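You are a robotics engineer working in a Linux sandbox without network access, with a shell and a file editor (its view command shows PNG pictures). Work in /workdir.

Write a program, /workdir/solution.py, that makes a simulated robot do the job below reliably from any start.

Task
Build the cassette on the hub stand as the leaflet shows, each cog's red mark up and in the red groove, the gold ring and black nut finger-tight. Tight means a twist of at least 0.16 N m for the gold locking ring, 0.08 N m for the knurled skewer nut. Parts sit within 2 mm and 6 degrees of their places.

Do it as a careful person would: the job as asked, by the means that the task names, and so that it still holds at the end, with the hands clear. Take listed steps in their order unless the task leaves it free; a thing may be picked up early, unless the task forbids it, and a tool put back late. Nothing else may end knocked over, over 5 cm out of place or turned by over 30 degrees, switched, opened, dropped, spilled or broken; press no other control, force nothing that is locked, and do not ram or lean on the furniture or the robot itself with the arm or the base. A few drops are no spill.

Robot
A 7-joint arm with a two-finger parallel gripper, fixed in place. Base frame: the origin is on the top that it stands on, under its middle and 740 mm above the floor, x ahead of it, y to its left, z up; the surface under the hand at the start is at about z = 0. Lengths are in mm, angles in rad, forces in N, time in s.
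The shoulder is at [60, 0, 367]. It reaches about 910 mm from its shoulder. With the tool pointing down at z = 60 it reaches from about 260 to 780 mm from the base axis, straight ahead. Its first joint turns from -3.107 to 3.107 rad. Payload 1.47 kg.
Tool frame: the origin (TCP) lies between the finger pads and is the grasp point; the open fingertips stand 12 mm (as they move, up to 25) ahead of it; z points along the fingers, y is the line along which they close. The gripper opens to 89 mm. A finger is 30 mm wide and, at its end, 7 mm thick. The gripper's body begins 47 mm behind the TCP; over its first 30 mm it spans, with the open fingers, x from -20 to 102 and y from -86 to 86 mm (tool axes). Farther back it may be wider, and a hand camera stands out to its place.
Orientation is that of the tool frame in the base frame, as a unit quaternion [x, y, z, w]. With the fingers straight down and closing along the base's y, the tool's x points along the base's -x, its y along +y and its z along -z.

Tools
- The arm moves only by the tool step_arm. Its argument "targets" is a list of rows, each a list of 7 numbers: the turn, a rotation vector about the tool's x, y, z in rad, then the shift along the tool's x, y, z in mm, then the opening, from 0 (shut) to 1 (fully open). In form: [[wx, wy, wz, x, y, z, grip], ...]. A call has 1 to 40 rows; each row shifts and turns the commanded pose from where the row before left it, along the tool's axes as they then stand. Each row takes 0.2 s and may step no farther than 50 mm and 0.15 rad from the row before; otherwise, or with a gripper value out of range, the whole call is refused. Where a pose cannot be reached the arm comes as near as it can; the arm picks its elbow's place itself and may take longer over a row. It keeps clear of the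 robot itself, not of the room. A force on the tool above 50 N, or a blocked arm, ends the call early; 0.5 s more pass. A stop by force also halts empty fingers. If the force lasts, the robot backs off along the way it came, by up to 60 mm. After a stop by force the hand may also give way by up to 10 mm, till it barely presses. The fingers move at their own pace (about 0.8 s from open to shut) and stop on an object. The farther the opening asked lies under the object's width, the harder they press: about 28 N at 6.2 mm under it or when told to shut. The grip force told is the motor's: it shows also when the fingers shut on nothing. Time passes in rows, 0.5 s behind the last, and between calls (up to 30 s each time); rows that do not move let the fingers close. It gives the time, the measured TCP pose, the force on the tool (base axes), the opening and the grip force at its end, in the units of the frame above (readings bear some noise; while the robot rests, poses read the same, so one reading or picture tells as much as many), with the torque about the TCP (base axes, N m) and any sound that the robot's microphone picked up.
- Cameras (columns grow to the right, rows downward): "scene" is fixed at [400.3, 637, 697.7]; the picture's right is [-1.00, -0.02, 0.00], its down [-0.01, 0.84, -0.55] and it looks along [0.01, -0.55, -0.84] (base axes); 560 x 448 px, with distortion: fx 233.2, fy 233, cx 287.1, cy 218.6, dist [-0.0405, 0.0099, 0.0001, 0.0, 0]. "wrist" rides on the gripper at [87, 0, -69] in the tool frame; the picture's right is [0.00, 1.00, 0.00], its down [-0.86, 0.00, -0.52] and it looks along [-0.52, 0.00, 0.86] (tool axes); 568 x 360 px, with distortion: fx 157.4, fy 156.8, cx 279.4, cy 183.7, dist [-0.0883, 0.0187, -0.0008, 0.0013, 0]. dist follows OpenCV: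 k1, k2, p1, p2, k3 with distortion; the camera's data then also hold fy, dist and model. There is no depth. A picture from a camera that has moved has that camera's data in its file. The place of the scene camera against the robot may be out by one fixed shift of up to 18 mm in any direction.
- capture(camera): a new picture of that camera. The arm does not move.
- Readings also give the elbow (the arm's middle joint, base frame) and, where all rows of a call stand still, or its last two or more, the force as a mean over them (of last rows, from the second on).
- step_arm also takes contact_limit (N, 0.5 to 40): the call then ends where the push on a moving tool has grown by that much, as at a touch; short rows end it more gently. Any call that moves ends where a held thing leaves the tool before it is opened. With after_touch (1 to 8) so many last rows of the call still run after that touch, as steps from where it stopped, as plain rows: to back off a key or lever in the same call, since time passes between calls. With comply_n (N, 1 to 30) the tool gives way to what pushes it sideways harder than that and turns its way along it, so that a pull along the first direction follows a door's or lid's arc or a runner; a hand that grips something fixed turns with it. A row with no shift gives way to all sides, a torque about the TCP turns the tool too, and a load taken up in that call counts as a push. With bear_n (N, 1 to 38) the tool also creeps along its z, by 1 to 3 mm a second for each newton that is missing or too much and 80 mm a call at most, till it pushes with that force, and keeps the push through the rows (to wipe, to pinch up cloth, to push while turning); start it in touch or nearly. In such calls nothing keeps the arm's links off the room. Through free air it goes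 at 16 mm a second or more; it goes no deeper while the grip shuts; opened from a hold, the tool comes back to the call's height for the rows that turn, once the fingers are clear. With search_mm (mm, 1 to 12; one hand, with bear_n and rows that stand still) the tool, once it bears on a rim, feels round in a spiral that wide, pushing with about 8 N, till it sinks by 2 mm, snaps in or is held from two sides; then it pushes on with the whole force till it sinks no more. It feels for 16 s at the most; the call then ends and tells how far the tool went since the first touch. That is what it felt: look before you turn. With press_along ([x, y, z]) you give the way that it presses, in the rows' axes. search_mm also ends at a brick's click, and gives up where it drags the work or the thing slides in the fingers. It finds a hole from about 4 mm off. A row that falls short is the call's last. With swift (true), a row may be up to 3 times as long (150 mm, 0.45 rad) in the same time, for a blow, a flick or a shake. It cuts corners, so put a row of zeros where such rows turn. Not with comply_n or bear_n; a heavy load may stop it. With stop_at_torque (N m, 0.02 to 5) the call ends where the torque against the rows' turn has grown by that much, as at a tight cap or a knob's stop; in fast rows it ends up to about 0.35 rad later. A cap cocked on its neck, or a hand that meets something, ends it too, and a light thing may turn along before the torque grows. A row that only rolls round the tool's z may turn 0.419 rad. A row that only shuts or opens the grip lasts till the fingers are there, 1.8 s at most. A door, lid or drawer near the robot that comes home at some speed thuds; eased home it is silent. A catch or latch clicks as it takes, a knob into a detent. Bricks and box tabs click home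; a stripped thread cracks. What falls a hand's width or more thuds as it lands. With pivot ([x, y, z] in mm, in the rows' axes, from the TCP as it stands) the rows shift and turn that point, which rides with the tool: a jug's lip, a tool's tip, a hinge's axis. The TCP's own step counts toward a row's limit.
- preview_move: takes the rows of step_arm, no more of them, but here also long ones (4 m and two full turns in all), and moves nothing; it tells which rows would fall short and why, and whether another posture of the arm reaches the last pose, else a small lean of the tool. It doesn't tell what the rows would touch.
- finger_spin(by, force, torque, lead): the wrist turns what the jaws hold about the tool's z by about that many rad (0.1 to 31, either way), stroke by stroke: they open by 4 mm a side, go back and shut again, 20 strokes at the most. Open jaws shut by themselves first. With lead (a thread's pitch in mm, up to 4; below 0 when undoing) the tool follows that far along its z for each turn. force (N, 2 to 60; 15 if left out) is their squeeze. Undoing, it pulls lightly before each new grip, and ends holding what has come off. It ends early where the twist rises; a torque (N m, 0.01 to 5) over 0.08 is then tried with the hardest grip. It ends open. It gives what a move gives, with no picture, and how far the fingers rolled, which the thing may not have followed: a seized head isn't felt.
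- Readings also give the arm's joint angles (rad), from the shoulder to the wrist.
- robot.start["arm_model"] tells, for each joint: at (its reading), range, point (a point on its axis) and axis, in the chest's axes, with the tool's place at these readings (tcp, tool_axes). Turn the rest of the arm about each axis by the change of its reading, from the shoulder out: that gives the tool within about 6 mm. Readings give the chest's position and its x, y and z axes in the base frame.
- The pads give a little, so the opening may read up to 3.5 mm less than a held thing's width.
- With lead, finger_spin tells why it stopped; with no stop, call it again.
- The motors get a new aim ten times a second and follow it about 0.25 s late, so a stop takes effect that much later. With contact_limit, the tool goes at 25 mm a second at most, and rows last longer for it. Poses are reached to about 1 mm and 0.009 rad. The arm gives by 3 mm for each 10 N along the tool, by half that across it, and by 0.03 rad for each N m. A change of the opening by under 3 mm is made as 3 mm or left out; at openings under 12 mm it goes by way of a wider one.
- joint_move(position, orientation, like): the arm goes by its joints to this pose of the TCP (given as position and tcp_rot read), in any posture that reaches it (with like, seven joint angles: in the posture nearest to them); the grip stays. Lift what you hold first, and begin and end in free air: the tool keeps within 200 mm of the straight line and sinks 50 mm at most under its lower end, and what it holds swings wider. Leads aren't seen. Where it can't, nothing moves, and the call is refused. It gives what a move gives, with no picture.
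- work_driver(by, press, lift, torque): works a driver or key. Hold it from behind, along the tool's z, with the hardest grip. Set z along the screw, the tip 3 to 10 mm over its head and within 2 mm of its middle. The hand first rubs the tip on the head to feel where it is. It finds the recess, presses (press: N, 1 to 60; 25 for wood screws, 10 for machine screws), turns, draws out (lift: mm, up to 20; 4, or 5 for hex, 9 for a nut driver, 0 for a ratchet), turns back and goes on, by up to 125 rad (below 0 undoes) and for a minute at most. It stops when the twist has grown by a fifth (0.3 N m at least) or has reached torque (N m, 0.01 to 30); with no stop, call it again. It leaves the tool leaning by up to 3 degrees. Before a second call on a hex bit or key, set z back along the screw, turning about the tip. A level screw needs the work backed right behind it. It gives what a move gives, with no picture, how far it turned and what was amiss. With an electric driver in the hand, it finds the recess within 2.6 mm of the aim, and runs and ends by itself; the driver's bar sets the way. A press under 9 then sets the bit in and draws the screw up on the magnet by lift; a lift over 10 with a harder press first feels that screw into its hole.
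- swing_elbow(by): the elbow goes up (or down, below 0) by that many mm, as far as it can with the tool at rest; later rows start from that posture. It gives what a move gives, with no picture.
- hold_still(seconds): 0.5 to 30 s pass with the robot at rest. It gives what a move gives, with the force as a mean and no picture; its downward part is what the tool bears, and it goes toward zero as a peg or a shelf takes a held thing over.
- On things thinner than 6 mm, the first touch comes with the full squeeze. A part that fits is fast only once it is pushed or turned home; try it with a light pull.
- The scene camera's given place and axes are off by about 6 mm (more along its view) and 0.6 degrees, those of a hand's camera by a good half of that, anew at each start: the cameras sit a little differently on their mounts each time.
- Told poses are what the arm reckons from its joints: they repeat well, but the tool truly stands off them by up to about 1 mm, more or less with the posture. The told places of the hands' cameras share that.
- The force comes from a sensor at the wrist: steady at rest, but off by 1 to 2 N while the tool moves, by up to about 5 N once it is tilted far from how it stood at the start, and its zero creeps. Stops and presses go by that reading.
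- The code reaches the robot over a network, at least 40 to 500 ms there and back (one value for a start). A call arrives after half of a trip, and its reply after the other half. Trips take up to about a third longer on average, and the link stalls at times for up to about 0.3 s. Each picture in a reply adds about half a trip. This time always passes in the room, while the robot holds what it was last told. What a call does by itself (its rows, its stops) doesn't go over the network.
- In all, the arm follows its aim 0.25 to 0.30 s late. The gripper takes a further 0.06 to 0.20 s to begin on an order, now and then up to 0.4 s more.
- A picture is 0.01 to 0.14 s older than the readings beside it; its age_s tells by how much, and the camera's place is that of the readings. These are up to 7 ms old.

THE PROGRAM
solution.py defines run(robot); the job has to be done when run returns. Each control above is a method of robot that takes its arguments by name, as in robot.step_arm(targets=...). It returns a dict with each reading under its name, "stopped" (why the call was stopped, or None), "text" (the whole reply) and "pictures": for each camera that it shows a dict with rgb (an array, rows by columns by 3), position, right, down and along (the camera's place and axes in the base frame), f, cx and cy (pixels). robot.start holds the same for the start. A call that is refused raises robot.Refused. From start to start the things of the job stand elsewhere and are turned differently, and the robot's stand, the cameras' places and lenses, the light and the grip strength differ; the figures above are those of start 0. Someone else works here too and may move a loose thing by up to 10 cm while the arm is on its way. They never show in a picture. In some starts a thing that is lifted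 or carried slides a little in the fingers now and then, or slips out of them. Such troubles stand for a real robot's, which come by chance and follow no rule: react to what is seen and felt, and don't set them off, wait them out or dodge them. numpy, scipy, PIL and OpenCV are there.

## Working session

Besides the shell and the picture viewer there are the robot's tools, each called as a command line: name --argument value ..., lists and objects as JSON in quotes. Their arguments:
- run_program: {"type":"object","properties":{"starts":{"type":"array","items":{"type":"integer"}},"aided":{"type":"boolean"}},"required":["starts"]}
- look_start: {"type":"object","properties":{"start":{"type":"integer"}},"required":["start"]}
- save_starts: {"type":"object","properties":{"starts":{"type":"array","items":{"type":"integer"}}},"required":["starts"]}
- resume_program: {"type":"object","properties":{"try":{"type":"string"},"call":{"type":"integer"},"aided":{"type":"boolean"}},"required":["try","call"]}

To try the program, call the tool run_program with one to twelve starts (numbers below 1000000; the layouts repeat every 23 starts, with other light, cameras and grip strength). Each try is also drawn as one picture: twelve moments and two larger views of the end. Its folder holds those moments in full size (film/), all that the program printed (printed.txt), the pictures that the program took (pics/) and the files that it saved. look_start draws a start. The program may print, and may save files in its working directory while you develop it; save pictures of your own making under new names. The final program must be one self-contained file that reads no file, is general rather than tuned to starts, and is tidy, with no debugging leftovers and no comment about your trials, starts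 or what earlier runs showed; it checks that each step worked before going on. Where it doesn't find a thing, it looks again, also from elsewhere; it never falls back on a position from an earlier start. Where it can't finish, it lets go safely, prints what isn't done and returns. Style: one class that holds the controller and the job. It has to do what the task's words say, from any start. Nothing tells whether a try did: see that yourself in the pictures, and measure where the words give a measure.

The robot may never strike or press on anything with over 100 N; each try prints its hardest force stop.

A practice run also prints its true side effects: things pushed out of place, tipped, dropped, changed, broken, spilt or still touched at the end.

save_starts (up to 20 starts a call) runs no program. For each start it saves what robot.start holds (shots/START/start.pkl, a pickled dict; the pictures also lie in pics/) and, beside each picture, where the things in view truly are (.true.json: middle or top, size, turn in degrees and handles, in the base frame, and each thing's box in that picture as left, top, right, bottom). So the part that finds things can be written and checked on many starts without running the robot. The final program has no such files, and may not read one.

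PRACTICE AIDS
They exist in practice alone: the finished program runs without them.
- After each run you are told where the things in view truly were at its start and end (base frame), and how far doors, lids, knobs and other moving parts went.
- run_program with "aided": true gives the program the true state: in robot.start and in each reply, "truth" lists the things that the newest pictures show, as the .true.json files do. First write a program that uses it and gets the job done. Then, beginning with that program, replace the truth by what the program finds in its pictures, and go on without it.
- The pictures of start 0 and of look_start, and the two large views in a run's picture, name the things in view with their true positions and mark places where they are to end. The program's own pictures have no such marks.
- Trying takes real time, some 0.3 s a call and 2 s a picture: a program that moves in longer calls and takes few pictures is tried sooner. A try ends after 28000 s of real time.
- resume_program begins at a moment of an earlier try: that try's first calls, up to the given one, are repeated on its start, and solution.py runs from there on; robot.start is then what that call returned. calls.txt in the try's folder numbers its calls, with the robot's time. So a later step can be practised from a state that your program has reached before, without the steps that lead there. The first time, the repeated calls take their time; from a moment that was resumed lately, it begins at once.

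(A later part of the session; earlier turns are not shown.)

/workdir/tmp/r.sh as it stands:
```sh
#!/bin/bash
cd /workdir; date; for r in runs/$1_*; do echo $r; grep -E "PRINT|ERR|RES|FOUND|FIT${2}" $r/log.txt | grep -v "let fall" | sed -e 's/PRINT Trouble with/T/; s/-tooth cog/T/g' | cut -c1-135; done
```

run_program --starts '[1,4,5,7,35,37]' --aided true

```text
start 1: the program ran to its end; ended at 430 s after 258 calls; force stops 0; side effects: none; picture: runs/030_start1/film.png
truly, at the start (base frame, mm): cog spacer middle [314.0, -224.0, 24.0], turned -1.0 degrees; thirty two tooth cog middle [759.0, 18.0, 78.0], turned 179.0 degrees; cog spacer middle [392.0, -226.0, 24.0], turned -1.0 degrees; twenty eight tooth cog middle [349.0, 27.0, 70.0], turned 179.0 degrees; cog spacer middle [470.0, -228.0, 24.0], turned -1.0 degrees; twenty four tooth cog middle [758.0, -29.0, 62.0], turned 179.0 degrees; cog spacer middle [548.0, -230.0, 24.0], turned -1.0 degrees; twenty one tooth cog middle [348.0, -20.0, 56.0], turned 179.0 degrees; cog spacer middle [626.0, -231.0, 24.0], turned -1.0 degrees; eighteen tooth cog middle [347.0, -67.0, 50.0], turned 179.0 degrees; cog spacer middle [704.0, -233.0, 24.0], turned -1.0 degrees; sixteen tooth cog middle [757.0, -76.0, 46.0], turned 179.0 degrees; cog spacer middle [782.0, -235.0, 24.0], turned -1.0 degrees; fourteen tooth cog middle [750.0, -154.0, 21.0], turned -26.0 degrees; twelve tooth cog middle [350.0, -145.0, 22.0], turned 39.0 degrees; gold locking ring middle [455.0, -157.0, 25.0], turned -1.0 degrees
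truly, at the end (base frame, mm): cog spacer middle [314.0, -224.0, 24.0], turned -1.0 degrees; thirty two tooth cog middle [750.0, 46.0, 22.0], turned -174.0 degrees; cog spacer middle [392.0, -226.0, 24.0], turned -1.0 degrees; twenty eight tooth cog middle [374.0, 25.0, 37.0], turned 175.0 degrees; cog spacer middle [511.0, -128.0, 14.0], turned -2.0 degrees; twenty four tooth cog middle [758.0, -29.0, 62.0], turned 179.0 degrees; cog spacer middle [548.0, -230.0, 24.0], turned -1.0 degrees; twenty one tooth cog middle [370.0, -57.0, 53.0], turned 169.0 degrees; cog spacer middle [626.0, -231.0, 24.0], turned -1.0 degrees; eighteen tooth cog middle [347.0, -68.0, 50.0], turned 179.0 degrees; cog spacer middle [704.0, -233.0, 24.0], turned -1.0 degrees; sixteen tooth cog middle [757.0, -76.0, 46.0], turned 179.0 degrees; cog spacer middle [782.0, -235.0, 24.0], turned -1.0 degrees; fourteen tooth cog middle [750.0, -154.0, 21.0], turned -26.0 degrees; twelve tooth cog middle [553.0, -38.0, 128.0], turned -2.0 degrees; gold locking ring middle [455.0, -157.0, 25.0], turned -1.0 degrees

start 4: the program ran to its end; ended at 545 s after 276 calls; force stops 0; side effects: none; picture: runs/030_start4/film.png
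truly, at the start (base frame, mm): cog spacer middle [266.0, 85.0, 24.0], turned 2.0 degrees; thirty two tooth cog middle [698.0, 349.0, 78.0], turned -178.0 degrees; cog spacer middle [344.0, 87.0, 24.0], turned 2.0 degrees; twenty eight tooth cog middle [289.0, 338.0, 70.0], turned -178.0 degrees; cog spacer middle [422.0, 89.0, 24.0], turned 2.0 degrees; twenty four tooth cog middle [700.0, 302.0, 62.0], turned -178.0 degrees; cog spacer middle [500.0, 91.0, 24.0], turned 2.0 degrees; twenty one tooth cog middle [290.0, 291.0, 56.0], turned -178.0 degrees; cog spacer middle [578.0, 94.0, 24.0], turned 2.0 degrees; eighteen tooth cog middle [291.0, 244.0, 50.0], turned -178.0 degrees; cog spacer middle [656.0, 96.0, 24.0], turned 2.0 degrees; sixteen tooth cog middle [701.0, 255.0, 46.0], turned -178.0 degrees; cog spacer middle [734.0, 98.0, 24.0], turned 2.0 degrees; fourteen tooth cog middle [698.0, 177.0, 21.0], turned -23.0 degrees; twelve tooth cog middle [298.0, 166.0, 22.0], turned 42.0 degrees; gold locking ring middle [403.0, 159.0, 25.0], turned 2.0 degrees
truly, at the end (base frame, mm): cog spacer middle [266.0, 83.0, 24.0], turned 2.0 degrees; thirty two tooth cog middle [698.0, 364.0, 26.0], turned 179.0 degrees; cog spacer middle [265.0, 78.0, 40.0], turned -24.0 degrees; twenty eight tooth cog middle [288.0, 336.0, 37.0], turned 175.0 degrees; cog spacer middle [422.0, 89.0, 24.0], turned 2.0 degrees; twenty four tooth cog middle [495.0, 283.0, 127.0], turned 2.0 degrees; cog spacer middle [500.0, 91.0, 24.0], turned 2.0 degrees; twenty one tooth cog middle [290.0, 289.0, 56.0], turned -179.0 degrees; cog spacer middle [578.0, 93.0, 24.0], turned 2.0 degrees; eighteen tooth cog middle [291.0, 244.0, 50.0], turned -178.0 degrees; cog spacer middle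 [656.0, 95.0, 24.0], turned 2.0 degrees; sixteen tooth cog middle [700.0, 254.0, 46.0], turned -178.0 degrees; fourteen tooth cog middle [495.0, 283.0, 129.0], turned 1.0 degrees; twelve tooth cog middle [298.0, 166.0, 22.0], turned 42.0 degrees; gold locking ring middle [268.0, 86.0, 30.0], turned 5.0 degrees; knurled skewer nut middle [476.0, 163.0, 22.0], turned 87.0 degrees

start 5: the program ran to its end; ended at 588 s after 308 calls; force stops 0; side effects: none; picture: runs/030_start5/film.png
truly, at the start (base frame, mm): cog spacer middle [291.0, -200.0, 24.0], turned 4.0 degrees; thirty two tooth cog middle [712.0, 81.0, 78.0], turned -176.0 degrees; cog spacer middle [369.0, -194.0, 24.0], turned 4.0 degrees; twenty eight tooth cog middle [303.0, 53.0, 70.0], turned -176.0 degrees; cog spacer middle [446.0, -189.0, 24.0], turned 4.0 degrees; twenty four tooth cog middle [715.0, 35.0, 62.0], turned -176.0 degrees; cog spacer middle [524.0, -184.0, 24.0], turned 4.0 degrees; twenty one tooth cog middle [306.0, 6.0, 56.0], turned -176.0 degrees; cog spacer middle [602.0, -178.0, 24.0], turned 4.0 degrees; eighteen tooth cog middle [309.0, -40.0, 50.0], turned -176.0 degrees; cog spacer middle [680.0, -173.0, 24.0], turned 4.0 degrees; sixteen tooth cog middle [718.0, -12.0, 46.0], turned -176.0 degrees; cog spacer middle [758.0, -168.0, 24.0], turned 4.0 degrees; fourteen tooth cog middle [718.0, -90.0, 21.0], turned -21.0 degrees; twelve tooth cog middle [319.0, -118.0, 22.0], turned 44.0 degrees; gold locking ring middle [425.0, -120.0, 25.0], turned 4.0 degrees
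truly, at the end (base frame, mm): cog spacer middle [291.0, -200.0, 24.0], turned 4.0 degrees; thirty two tooth cog middle [676.0, 34.0, 78.0], turned -177.0 degrees; cog spacer middle [511.0, 8.0, 128.0], turned 13.0 degrees; cog spacer middle [446.0, -189.0, 24.0], turned 4.0 degrees; twenty four tooth cog middle [715.0, 33.0, 62.0], turned -176.0 degrees; cog spacer middle [524.0, -184.0, 24.0], turned 4.0 degrees; twenty one tooth cog middle [306.0, 5.0, 56.0], turned -176.0 degrees; cog spacer middle [602.0, -178.0, 24.0], turned 4.0 degrees; eighteen tooth cog middle [309.0, -40.0, 50.0], turned -176.0 degrees; cog spacer middle [680.0, -173.0, 24.0], turned 4.0 degrees; sixteen tooth cog middle [718.0, -12.0, 46.0], turned -176.0 degrees; cog spacer middle [758.0, -168.0, 24.0], turned 4.0 degrees; fourteen tooth cog middle [615.0, -56.0, 20.0], turned 19.0 degrees; twelve tooth cog middle [319.0, -118.0, 22.0], turned 44.0 degrees; gold locking ring middle [425.0, -120.0, 25.0], turned 4.0 degrees; knurled skewer nut middle [644.0, -96.0, 22.0], turned 166.0 degrees

start 7: the program ran to its end; ended at 604 s after 271 calls; force stops 0; side effects: none; picture: runs/030_start7/film.png
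truly, at the start (base frame, mm): cog spacer middle [334.0, 140.0, 24.0], turned 50.0 degrees; thirty two tooth cog middle [426.0, 637.0, 78.0], turned -130.0 degrees; cog spacer middle [385.0, 199.0, 24.0], turned 50.0 degrees; twenty eight tooth cog middle [161.0, 324.0, 70.0], turned -130.0 degrees; cog spacer middle [435.0, 259.0, 24.0], turned 50.0 degrees; twenty four tooth cog middle [461.0, 607.0, 62.0], turned -130.0 degrees; cog spacer middle [485.0, 318.0, 24.0], turned 50.0 degrees; twenty one tooth cog middle [197.0, 294.0, 56.0], turned -130.0 degrees; cog spacer middle [536.0, 378.0, 24.0], turned 50.0 degrees; eighteen tooth cog middle [232.0, 264.0, 50.0], turned -130.0 degrees; cog spacer middle [586.0, 437.0, 24.0], turned 50.0 degrees; sixteen tooth cog middle [497.0, 577.0, 46.0], turned -130.0 degrees; cog spacer middle [636.0, 497.0, 24.0], turned 50.0 degrees; fourteen tooth cog middle [553.0, 523.0, 21.0], turned 25.0 degrees; twelve tooth cog middle [295.0, 217.0, 22.0], turned 90.0 degrees; gold locking ring middle [371.0, 291.0, 25.0], turned 50.0 degrees
truly, at the end (base frame, mm): cog spacer middle [334.0, 140.0, 24.0], turned 50.0 degrees; thirty two tooth cog middle [339.0, 442.0, 130.0], turned 49.0 degrees; cog spacer middle [385.0, 199.0, 24.0], turned 50.0 degrees; twenty eight tooth cog middle [339.0, 442.0, 132.0], turned 49.0 degrees; cog spacer middle [435.0, 259.0, 24.0], turned 50.0 degrees; twenty four tooth cog middle [466.0, 555.0, 55.0], turned -127.0 degrees; cog spacer middle [485.0, 318.0, 24.0], turned 50.0 degrees; twenty one tooth cog middle [196.0, 294.0, 56.0], turned -130.0 degrees; eighteen tooth cog middle [232.0, 264.0, 50.0], turned -130.0 degrees; cog spacer middle [586.0, 438.0, 24.0], turned 50.0 degrees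; sixteen tooth cog middle [498.0, 576.0, 46.0], turned -130.0 degrees; cog spacer middle [636.0, 497.0, 24.0], turned 50.0 degrees; fourteen tooth cog middle [546.0, 517.0, 21.0], turned 23.0 degrees; twelve tooth cog middle [295.0, 217.0, 22.0], turned 90.0 degrees; gold locking ring middle [370.0, 291.0, 25.0], turned 50.0 degrees; knurled skewer nut middle [475.0, 518.0, 22.0], turned -37.0 degrees

start 35: the program ran to its end; ended at 558 s after 259 calls; force stops 1, the hardest at 50 N; side effects: none; picture: runs/030_start35/film.png
truly, at the start (base frame, mm): cog spacer middle [324.0, -63.0, 24.0], turned 0.0 degrees; thirty two tooth cog middle [762.0, 190.0, 78.0], turned -180.0 degrees; cog spacer middle [402.0, -63.0, 24.0], turned 0.0 degrees; twenty eight tooth cog middle [352.0, 188.0, 70.0], turned -180.0 degrees; cog spacer middle [480.0, -63.0, 24.0], turned 0.0 degrees; twenty four tooth cog middle [762.0, 143.0, 62.0], turned -180.0 degrees; cog spacer middle [558.0, -62.0, 24.0], turned 0.0 degrees; twenty one tooth cog middle [352.0, 141.0, 56.0], turned -180.0 degrees; cog spacer middle [636.0, -62.0, 24.0], turned 0.0 degrees; eighteen tooth cog middle [352.0, 94.0, 50.0], turned -180.0 degrees; cog spacer middle [714.0, -62.0, 24.0], turned 0.0 degrees; sixteen tooth cog middle [762.0, 96.0, 46.0], turned -180.0 degrees; cog spacer middle [792.0, -61.0, 24.0], turned 0.0 degrees; fourteen tooth cog middle [757.0, 18.0, 21.0], turned -25.0 degrees; twelve tooth cog middle [357.0, 17.0, 22.0], turned 40.0 degrees; gold locking ring middle [462.0, 7.0, 25.0], turned 0.0 degrees
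truly, at the end (base frame, mm): cog spacer middle [324.0, -63.0, 24.0], turned 0.0 degrees; thirty two tooth cog middle [557.0, 130.0, 130.0], turned 0.0 degrees; cog spacer middle [402.0, -63.0, 24.0], turned 0.0 degrees; twenty eight tooth cog middle [347.0, 187.0, 37.0], turned 166.0 degrees; cog spacer middle [480.0, -63.0, 24.0], turned 0.0 degrees; twenty four tooth cog middle [557.0, 130.0, 132.0], turned 0.0 degrees; twenty one tooth cog middle [352.0, 140.0, 56.0], turned -180.0 degrees; cog spacer middle [636.0, -62.0, 24.0], turned 0.0 degrees; eighteen tooth cog middle [352.0, 95.0, 50.0], turned -180.0 degrees; cog spacer middle [714.0, -62.0, 24.0], turned 0.0 degrees; sixteen tooth cog middle [762.0, 96.0, 46.0], turned -180.0 degrees; cog spacer middle [792.0, -61.0, 24.0], turned 0.0 degrees; fourteen tooth cog middle [757.0, 18.0, 21.0], turned -25.0 degrees; twelve tooth cog middle [557.0, 129.0, 135.0], turned 0.0 degrees; gold locking ring middle [462.0, 7.0, 25.0], turned 0.0 degrees; knurled skewer nut middle [433.0, 161.0, 22.0], turned -1.0 degrees

start 37: the program ran to its end; ended at 531 s after 302 calls; force stops 0; side effects: none; picture: runs/030_start37/film.png
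truly, at the start (base frame, mm): cog spacer middle [426.0, -68.0, 24.0], turned 40.0 degrees; thirty two tooth cog middle [596.0, 408.0, 78.0], turned -140.0 degrees; cog spacer middle [485.0, -18.0, 24.0], turned 40.0 degrees; twenty eight tooth cog middle [284.0, 142.0, 70.0], turned -140.0 degrees; cog spacer middle [544.0, 33.0, 24.0], turned 40.0 degrees; twenty four tooth cog middle [627.0, 372.0, 62.0], turned -140.0 degrees; cog spacer middle [604.0, 83.0, 24.0], turned 40.0 degrees; twenty one tooth cog middle [315.0, 106.0, 56.0], turned -140.0 degrees; cog spacer middle [663.0, 134.0, 24.0], turned 40.0 degrees; eighteen tooth cog middle [345.0, 71.0, 50.0], turned -140.0 degrees; sixteen tooth cog middle [657.0, 336.0, 46.0], turned -140.0 degrees; fourteen tooth cog middle [704.0, 274.0, 21.0], turned 15.0 degrees; twelve tooth cog middle [400.0, 15.0, 22.0], turned 80.0 degrees; gold locking ring middle [486.0, 75.0, 25.0], turned 40.0 degrees; knurled skewer nut middle [361.0, 221.0, 22.0], turned 24.0 degrees; hub stand middle [479.0, 230.0, 101.0], turned 40.0 degrees
truly, at the end (base frame, mm): thirty two tooth cog middle [558.0, 451.0, 17.0], turned -137.0 degrees; cog spacer middle [485.0, -18.0, 24.0], turned 40.0 degrees; twenty eight tooth cog middle [479.0, 229.0, 127.0], turned 40.0 degrees; cog spacer middle [544.0, 33.0, 24.0], turned 40.0 degrees; twenty four tooth cog middle [627.0, 372.0, 62.0], turned -140.0 degrees; cog spacer middle [603.0, 83.0, 24.0], turned 40.0 degrees; twenty one tooth cog middle [330.0, 85.0, 62.0], turned -143.0 degrees; cog spacer middle [541.0, 199.0, 28.0], turned 41.0 degrees; eighteen tooth cog middle [346.0, 70.0, 50.0], turned -140.0 degrees; cog spacer middle [722.0, 185.0, 24.0], turned 40.0 degrees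; sixteen tooth cog middle [657.0, 336.0, 46.0], turned -140.0 degrees; cog spacer middle [782.0, 235.0, 24.0], turned 40.0 degrees; fourteen tooth cog middle [479.0, 230.0, 129.0], turned 40.0 degrees; twelve tooth cog middle [399.0, 15.0, 22.0], turned 80.0 degrees; gold locking ring middle [425.0, -68.0, 30.0], turned 39.0 degrees; knurled skewer nut middle [361.0, 221.0, 22.0], turned 24.0 degrees
```

```bash
/workdir/tmp/r.sh 030
```

```text
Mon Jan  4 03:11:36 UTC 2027
runs/030_start1
FIT 1.64 (-39.9 101.0 12.1) (0.01 -0.03 1.00)
FOUND (-39.9 101.0 13.5) n (0.00 0.00 1.00) mark (0.00 -1.00 0.00) ['cog space(-39.6 101.2 14.0) yaw -1 tilt 0']
T spacer 3: the fingers met something beside it
FIT 1.64 (-39.8 100.9 12.4) (0.02 -0.03 1.00)
FOUND (-39.8 100.9 13.5) n (0.00 -0.00 1.00) mark (0.00 -1.00 -0.00) ['cog space(-39.6 101.2 14.0) yaw -1 tilt 0']
T spacer 3: the fingers met something beside it
RES FAIL spacer 3 spacer 3 could not be fitted
FIT 2.81 (195.5 279.9 22.4) (0.00 0.31 0.95)
T the 32T: it lies flat and is too wide for the fingers
FIT 2.8 (195.4 279.8 22.4) (-0.00 0.31 0.95)
T the 32T: it lies flat and is too wide for the fingers
RES FAIL the 32T the 32T could not be fitted
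FIT 1.77 (-182.4 251.5 41.1) (0.01 -0.51 -0.86)
T the 28T: it lies on its face
FIT 1.74 (-182.3 251.5 40.8) (0.01 -0.51 -0.86)
T the 28T: it lies on its face
RES FAIL the 28T the 28T could not be fitted
FIT 1.54 (-183.1 168.1 52.5) (-0.20 -0.91 -0.36)
FOUND (-183.1 168.1 52.5) n (-0.20 -0.91 -0.36) mark (-0.00 -0.37 0.93) ['twenty on(-183.2 168.0 54.0) yaw 169 tilt 109']
T the 21T: the fingers did not get it
FIT 1.54 (-182.6 168.9 52.0) (-0.19 -0.90 -0.39)
FOUND (-182.6 168.9 52.0) n (-0.19 -0.90 -0.39) mark (0.00 -0.40 0.92) ['twenty on(-182.2 169.0 54.0) yaw 169 tilt 111']
T the 21T: the fingers did not get it
RES FAIL the 21T the 21T could not be fitted
FIT 3.54 (-179.6 55.6 21.6) (0.19 -0.18 0.96)
FOUND (-179.6 55.6 22.9) n (0.19 -0.18 0.96) mark (0.60 -0.76 -0.26) ['twelve to(-179.7 56.0 20.0) yaw 38 tilt 16']
RES ok the 12T
runs/030_start35
FIT 1.27 (0.2 107.0 20.5) (0.01 -0.40 0.91)
FOUND (0.2 107.0 21.8) n (0.01 -0.40 0.91) mark (0.00 -0.91 -0.40) ['cog space(1.1 106.9 21.0) yaw 1 tilt 23']
RES ok spacer 4
FIT 1.67 (202.4 219.3 84.4) (-0.01 -0.86 -0.51)
FOUND (202.4 219.3 84.4) n (-0.01 -0.86 -0.51) mark (-0.09 -0.51 0.86) ['thirty tw(202.8 218.5 84.0) yaw 177 tilt 120']
T the 32T: the fingers did not get it
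FIT 1.66 (203.7 223.8 85.9) (-0.01 -0.90 -0.43)
FOUND (203.7 223.8 85.9) n (-0.01 -0.90 -0.43) mark (-0.08 -0.43 0.90) ['thirty tw(203.8 223.5 87.0) yaw 178 tilt 115']
RES ok the 32T
FIT 1.45 (-205.2 220.5 76.9) (-0.01 -0.82 -0.57)
FOUND (-205.2 220.5 76.9) n (-0.01 -0.82 -0.57) mark (-0.09 -0.57 0.82) ['twenty ei(-205.2 220.3 76.0) yaw 177 tilt 124']
T the 28T: the fingers did not get it
FIT 1.43 (-209.2 251.9 43.1) (0.00 -0.55 -0.84)
T the 28T: it lies on its face
RES FAIL the 28T the 28T could not be fitted
FIT 1.05 (204.2 204.9 61.5) (0.00 -1.00 0.01)
FOUND (204.2 204.9 61.5) n (0.00 -1.00 0.01) mark (-0.06 0.01 1.00) ['twenty fo(204.7 204.5 62.0) yaw 180 tilt 90']
RES ok the 24T
FIT 3.11 (-199.6 80.8 24.0) (0.02 -0.03 1.00)
FOUND (-200.0 80.0 24.0) n (0.00 -0.00 1.00) mark (0.58 -0.82 0.00) ['twelve to(-199.1 80.3 22.0) yaw 36 tilt 0']
RES ok the 12T
runs/030_start37
FIT 1.44 (-94.9 69.8 28.2) (0.03 -0.03 1.00)
FOUND (-94.9 69.8 28.2) n (-0.00 0.00 1.00) mark (0.00 -1.00 0.00) ['gold lock(-95.3 70.1 25.0) yaw -0 tilt 0']
T spacer 5: its hole is not round the skewer
FIT 1.45 (-95.0 69.7 28.4) (0.03 -0.03 1.00)
FOUND (-95.0 69.7 28.4) n (0.00 -0.00 1.00) mark (0.00 -1.00 -0.00) ['gold lock(-95.3 70.1 25.0) yaw -0 tilt 0']
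T spacer 5: its hole is not round the skewer
RES FAIL spacer 5 spacer 5 could not be fitted
FIT 2.63 (203.6 309.4 17.0) (-0.00 0.23 0.97)
T the 32T: it lies flat and is too wide for the fingers
FIT 2.66 (203.5 309.4 16.9) (0.00 -0.23 -0.97)
T the 32T: it lies flat and is too wide for the fingers
RES FAIL the 32T the 32T could not be fitted
FIT 1.54 (-205.8 220.5 74.7) (0.00 -0.82 -0.57)
FOUND (-205.8 220.5 74.7) n (0.00 -0.82 -0.57) mark (-0.09 -0.57 0.82) ['twenty ei(-205.8 221.0 76.0) yaw 178 tilt 124']
T the 28T: the fingers did not get it
FIT 1.55 (-206.0 225.2 76.8) (0.00 -0.88 -0.47)
FOUND (-206.0 225.2 76.8) n (0.00 -0.88 -0.47) mark (-0.09 -0.47 0.88) ['twenty ei(-206.1 225.2 78.0) yaw 178 tilt 118']
RES ok the 28T
FIT 1.65 (-207.2 178.2 59.9) (-0.00 -0.76 -0.64)
FOUND (-207.2 178.2 59.9) n (-0.00 -0.76 -0.64) mark (-0.10 -0.64 0.76) ['twenty on(-206.7 178.3 62.0) yaw 177 tilt 128']
T the 21T: the fingers did not get it
FIT 1.62 (-208.0 178.1 59.3) (0.00 -0.77 -0.64)
FOUND (-208.0 178.1 59.3) n (0.00 -0.77 -0.64) mark (-0.10 -0.64 0.76) ['twenty on(-207.5 179.0 62.0) yaw 177 tilt 128']
T the 21T: the fingers did not get it
RES FAIL the 21T the 21T could not be fitted
FIT 2.91 (187.6 78.1 20.9) (-0.27 -0.05 0.96)
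FOUND (187.6 78.1 21.1) n (-0.27 -0.05 0.96) mark (-0.27 -0.96 -0.12) ['fourteen (187.0 78.8 21.0) yaw -17 tilt 15']
RES ok the 14T
runs/030_start4
FIT 1.29 (-94.6 69.6 28.9) (0.04 -0.04 1.00)
FOUND (-94.6 69.6 28.9) n (-0.00 -0.00 1.00) mark (0.00 -1.00 -0.00) ['gold lock(-95.6 70.3 25.0) yaw 0 tilt 0']
T spacer 2: its hole is not round the skewer
FIT 1.3 (-95.5 69.8 29.0) (0.05 -0.03 1.00)
FOUND (-95.5 69.8 29.0) n (-0.00 -0.00 1.00) mark (0.00 -1.00 0.00) ['gold lock(-95.6 70.3 25.0) yaw 4 tilt 0']
T spacer 2: its hole is not round the skewer
RES FAIL spacer 2 spacer 2 could not be fitted
FIT 2.3 (205.5 266.0 26.5) (-0.00 -0.39 -0.92)
T the 32T: it lies flat and is too wide for the fingers
FIT 2.21 (205.5 266.0 27.1) (0.00 -0.36 -0.93)
T the 32T: it lies flat and is too wide for the fingers
RES FAIL the 32T the 32T could not be fitted
FIT 1.53 (-205.2 220.5 75.5) (-0.01 -0.82 -0.57)
FOUND (-205.2 220.5 75.5) n (-0.01 -0.82 -0.57) mark (-0.09 -0.57 0.82) ['twenty ei(-205.6 220.3 76.0) yaw 177 tilt 124']
T the 28T: the fingers did not get it
FIT 1.58 (-205.2 251.6 41.4) (-0.03 -0.52 -0.85)
T the 28T: it lies on its face
RES FAIL the 28T the 28T could not be fitted
FIT 1.27 (203.8 203.9 77.2) (0.01 -1.00 0.03)
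FOUND (203.8 203.9 77.2) n (0.01 -1.00 0.03) mark (-0.10 0.03 0.99) ['twenty fo(204.1 205.4 78.0) yaw 179 tilt 89']
RES ok the 24T
FIT 2.9 (201.7 96.3 19.8) (-0.00 0.25 0.97)
FOUND (201.7 96.3 20.4) n (-0.00 0.25 0.97) mark (-0.53 -0.82 0.21) ['fourteen (201.2 96.4 20.0) yaw -32 tilt 15']
RES ok the 14T
runs/030_start5
FIT 1.55 (-99.1 71.4 31.2) (0.04 0.02 1.00)
FOUND (-99.1 71.4 31.2) n (-0.00 -0.00 1.00) mark (-0.00 -1.00 -0.00) ['cog space(-98.9 71.1 32.0) yaw -1 tilt 0', 'gold lock(-94.9 70.
RES ok spacer 2
FIT 0.83 (228.1 332.6 25.7) (0.01 -0.39 0.92)
FIT 0.87 (-1.2 208.7 47.1) (-0.21 0.21 0.96)
FIT 1.18 (-100.4 71.9 27.1) (0.16 -0.03 0.99)
T the 32T: it lies flat and is too wide for the fingers
FIT 0.91 (230.1 334.4 50.5) (0.32 -0.13 0.94)
T the 32T: it lies flat and is too wide for the fingers
RES FAIL the 32T the 32T could not be fitted
FIT 1.55 (-206.5 220.9 76.2) (-0.01 -0.82 -0.57)
FOUND (-206.5 220.9 76.2) n (-0.01 -0.82 -0.57) mark (-0.10 -0.57 0.82) ['twenty ei(-206.9 220.9 76.0) yaw 177 tilt 124']
T the 28T: the fingers did not get it
FIT 1.53 (-206.6 251.9 41.0) (-0.01 -0.51 -0.86)
T the 28T: it lies on its face
RES FAIL the 28T the 28T could not be fitted
T the 24T: the fingers did not get it
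FIT 0.75 (219.3 154.9 26.4) (0.13 0.02 0.99)
FIT 1.23 (192.7 92.3 45.2) (0.37 -0.35 0.86)
T the 24T: it lies flat and is too wide for the fingers
FIT 0.75 (219.6 154.6 25.0) (0.18 -0.02 0.98)
FIT 1.24 (192.8 92.1 45.5) (0.37 -0.34 0.87)
T the 24T: it lies flat and is too wide for the fingers
RES FAIL the 24T the 24T could not be fitted
FIT 2.69 (164.7 81.7 18.3) (-0.23 0.00 0.97)
FOUND (164.7 81.7 19.9) n (-0.23 0.00 0.97) mark (-0.47 -0.88 -0.11) ['fourteen (165.5 82.1 19.0) yaw -29 tilt 12']
T the 14T: stopped in row 12: the held thing left the tool; the commanded pose is now the measured one
FIT 3.15 (98.7 121.1 19.8) (0.25 0.01 0.97)
T the 14T: it lies on its face
RES FAIL the 14T the 14T could not be fitted
runs/030_start7
FIT 1.6 (68.2 37.4 16.9) (-0.06 0.23 0.97)
FOUND (68.2 37.4 18.3) n (-0.06 0.23 0.97) mark (0.00 -0.97 0.23) ['cog space(68.3 37.3 19.0) yaw 0 tilt 15']
RES ok spacer 5
FIT 1.4 (204.1 254.7 77.5) (0.01 -1.00 -0.02)
FOUND (204.1 254.7 77.5) n (0.01 -1.00 -0.02) mark (-0.02 -0.02 1.00) ['thirty tw(204.5 252.8 78.0) yaw -180 tilt 89']
RES ok the 32T
FIT 1.74 (-207.4 220.9 75.3) (0.00 -0.83 -0.56)
FOUND (-207.4 220.9 75.3) n (0.00 -0.83 -0.56) mark (-0.09 -0.56 0.82) ['twenty ei(-207.7 220.6 76.0) yaw 177 tilt 124']
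T the 28T: the fingers did not get it
FIT 1.62 (-206.9 227.5 78.0) (0.00 -0.90 -0.43)
FOUND (-206.9 227.5 78.0) n (0.00 -0.90 -0.43) mark (-0.08 -0.43 0.90) ['twenty ei(-206.4 228.3 80.0) yaw 178 tilt 115']
RES ok the 28T
FIT 1.09 (195.3 182.6 45.1) (0.24 0.00 0.97)
T the 24T: it lies flat and is too wide for the fingers
FIT 1.06 (182.5 185.9 37.0) (0.09 -0.04 1.00)
T the 24T: it lies flat and is too wide for the fingers
RES FAIL the 24T the 24T could not be fitted
T the 14T: the fingers did not get it
FIT 3.44 (198.7 81.3 20.6) (-0.03 0.02 1.00)
FOUND (200.0 80.0 21.0) n (0.00 -0.00 1.00) mark (-0.44 -0.90 -0.00) ['fourteen (199.0 80.8 21.0) yaw -26 tilt 0']
T the 14T: the fingers did not get it
FIT 3.06 (193.2 84.5 19.2) (-0.23 0.15 0.96)
FOUND (193.2 84.5 21.2) n (-0.23 0.15 0.96) mark (-0.43 -0.90 0.04) ['fourteen (194.4 84.7 21.0) yaw -25 tilt 15']
T the 14T: the fingers did not get it
RES FAIL the 14T the 14T could not be fitted
```

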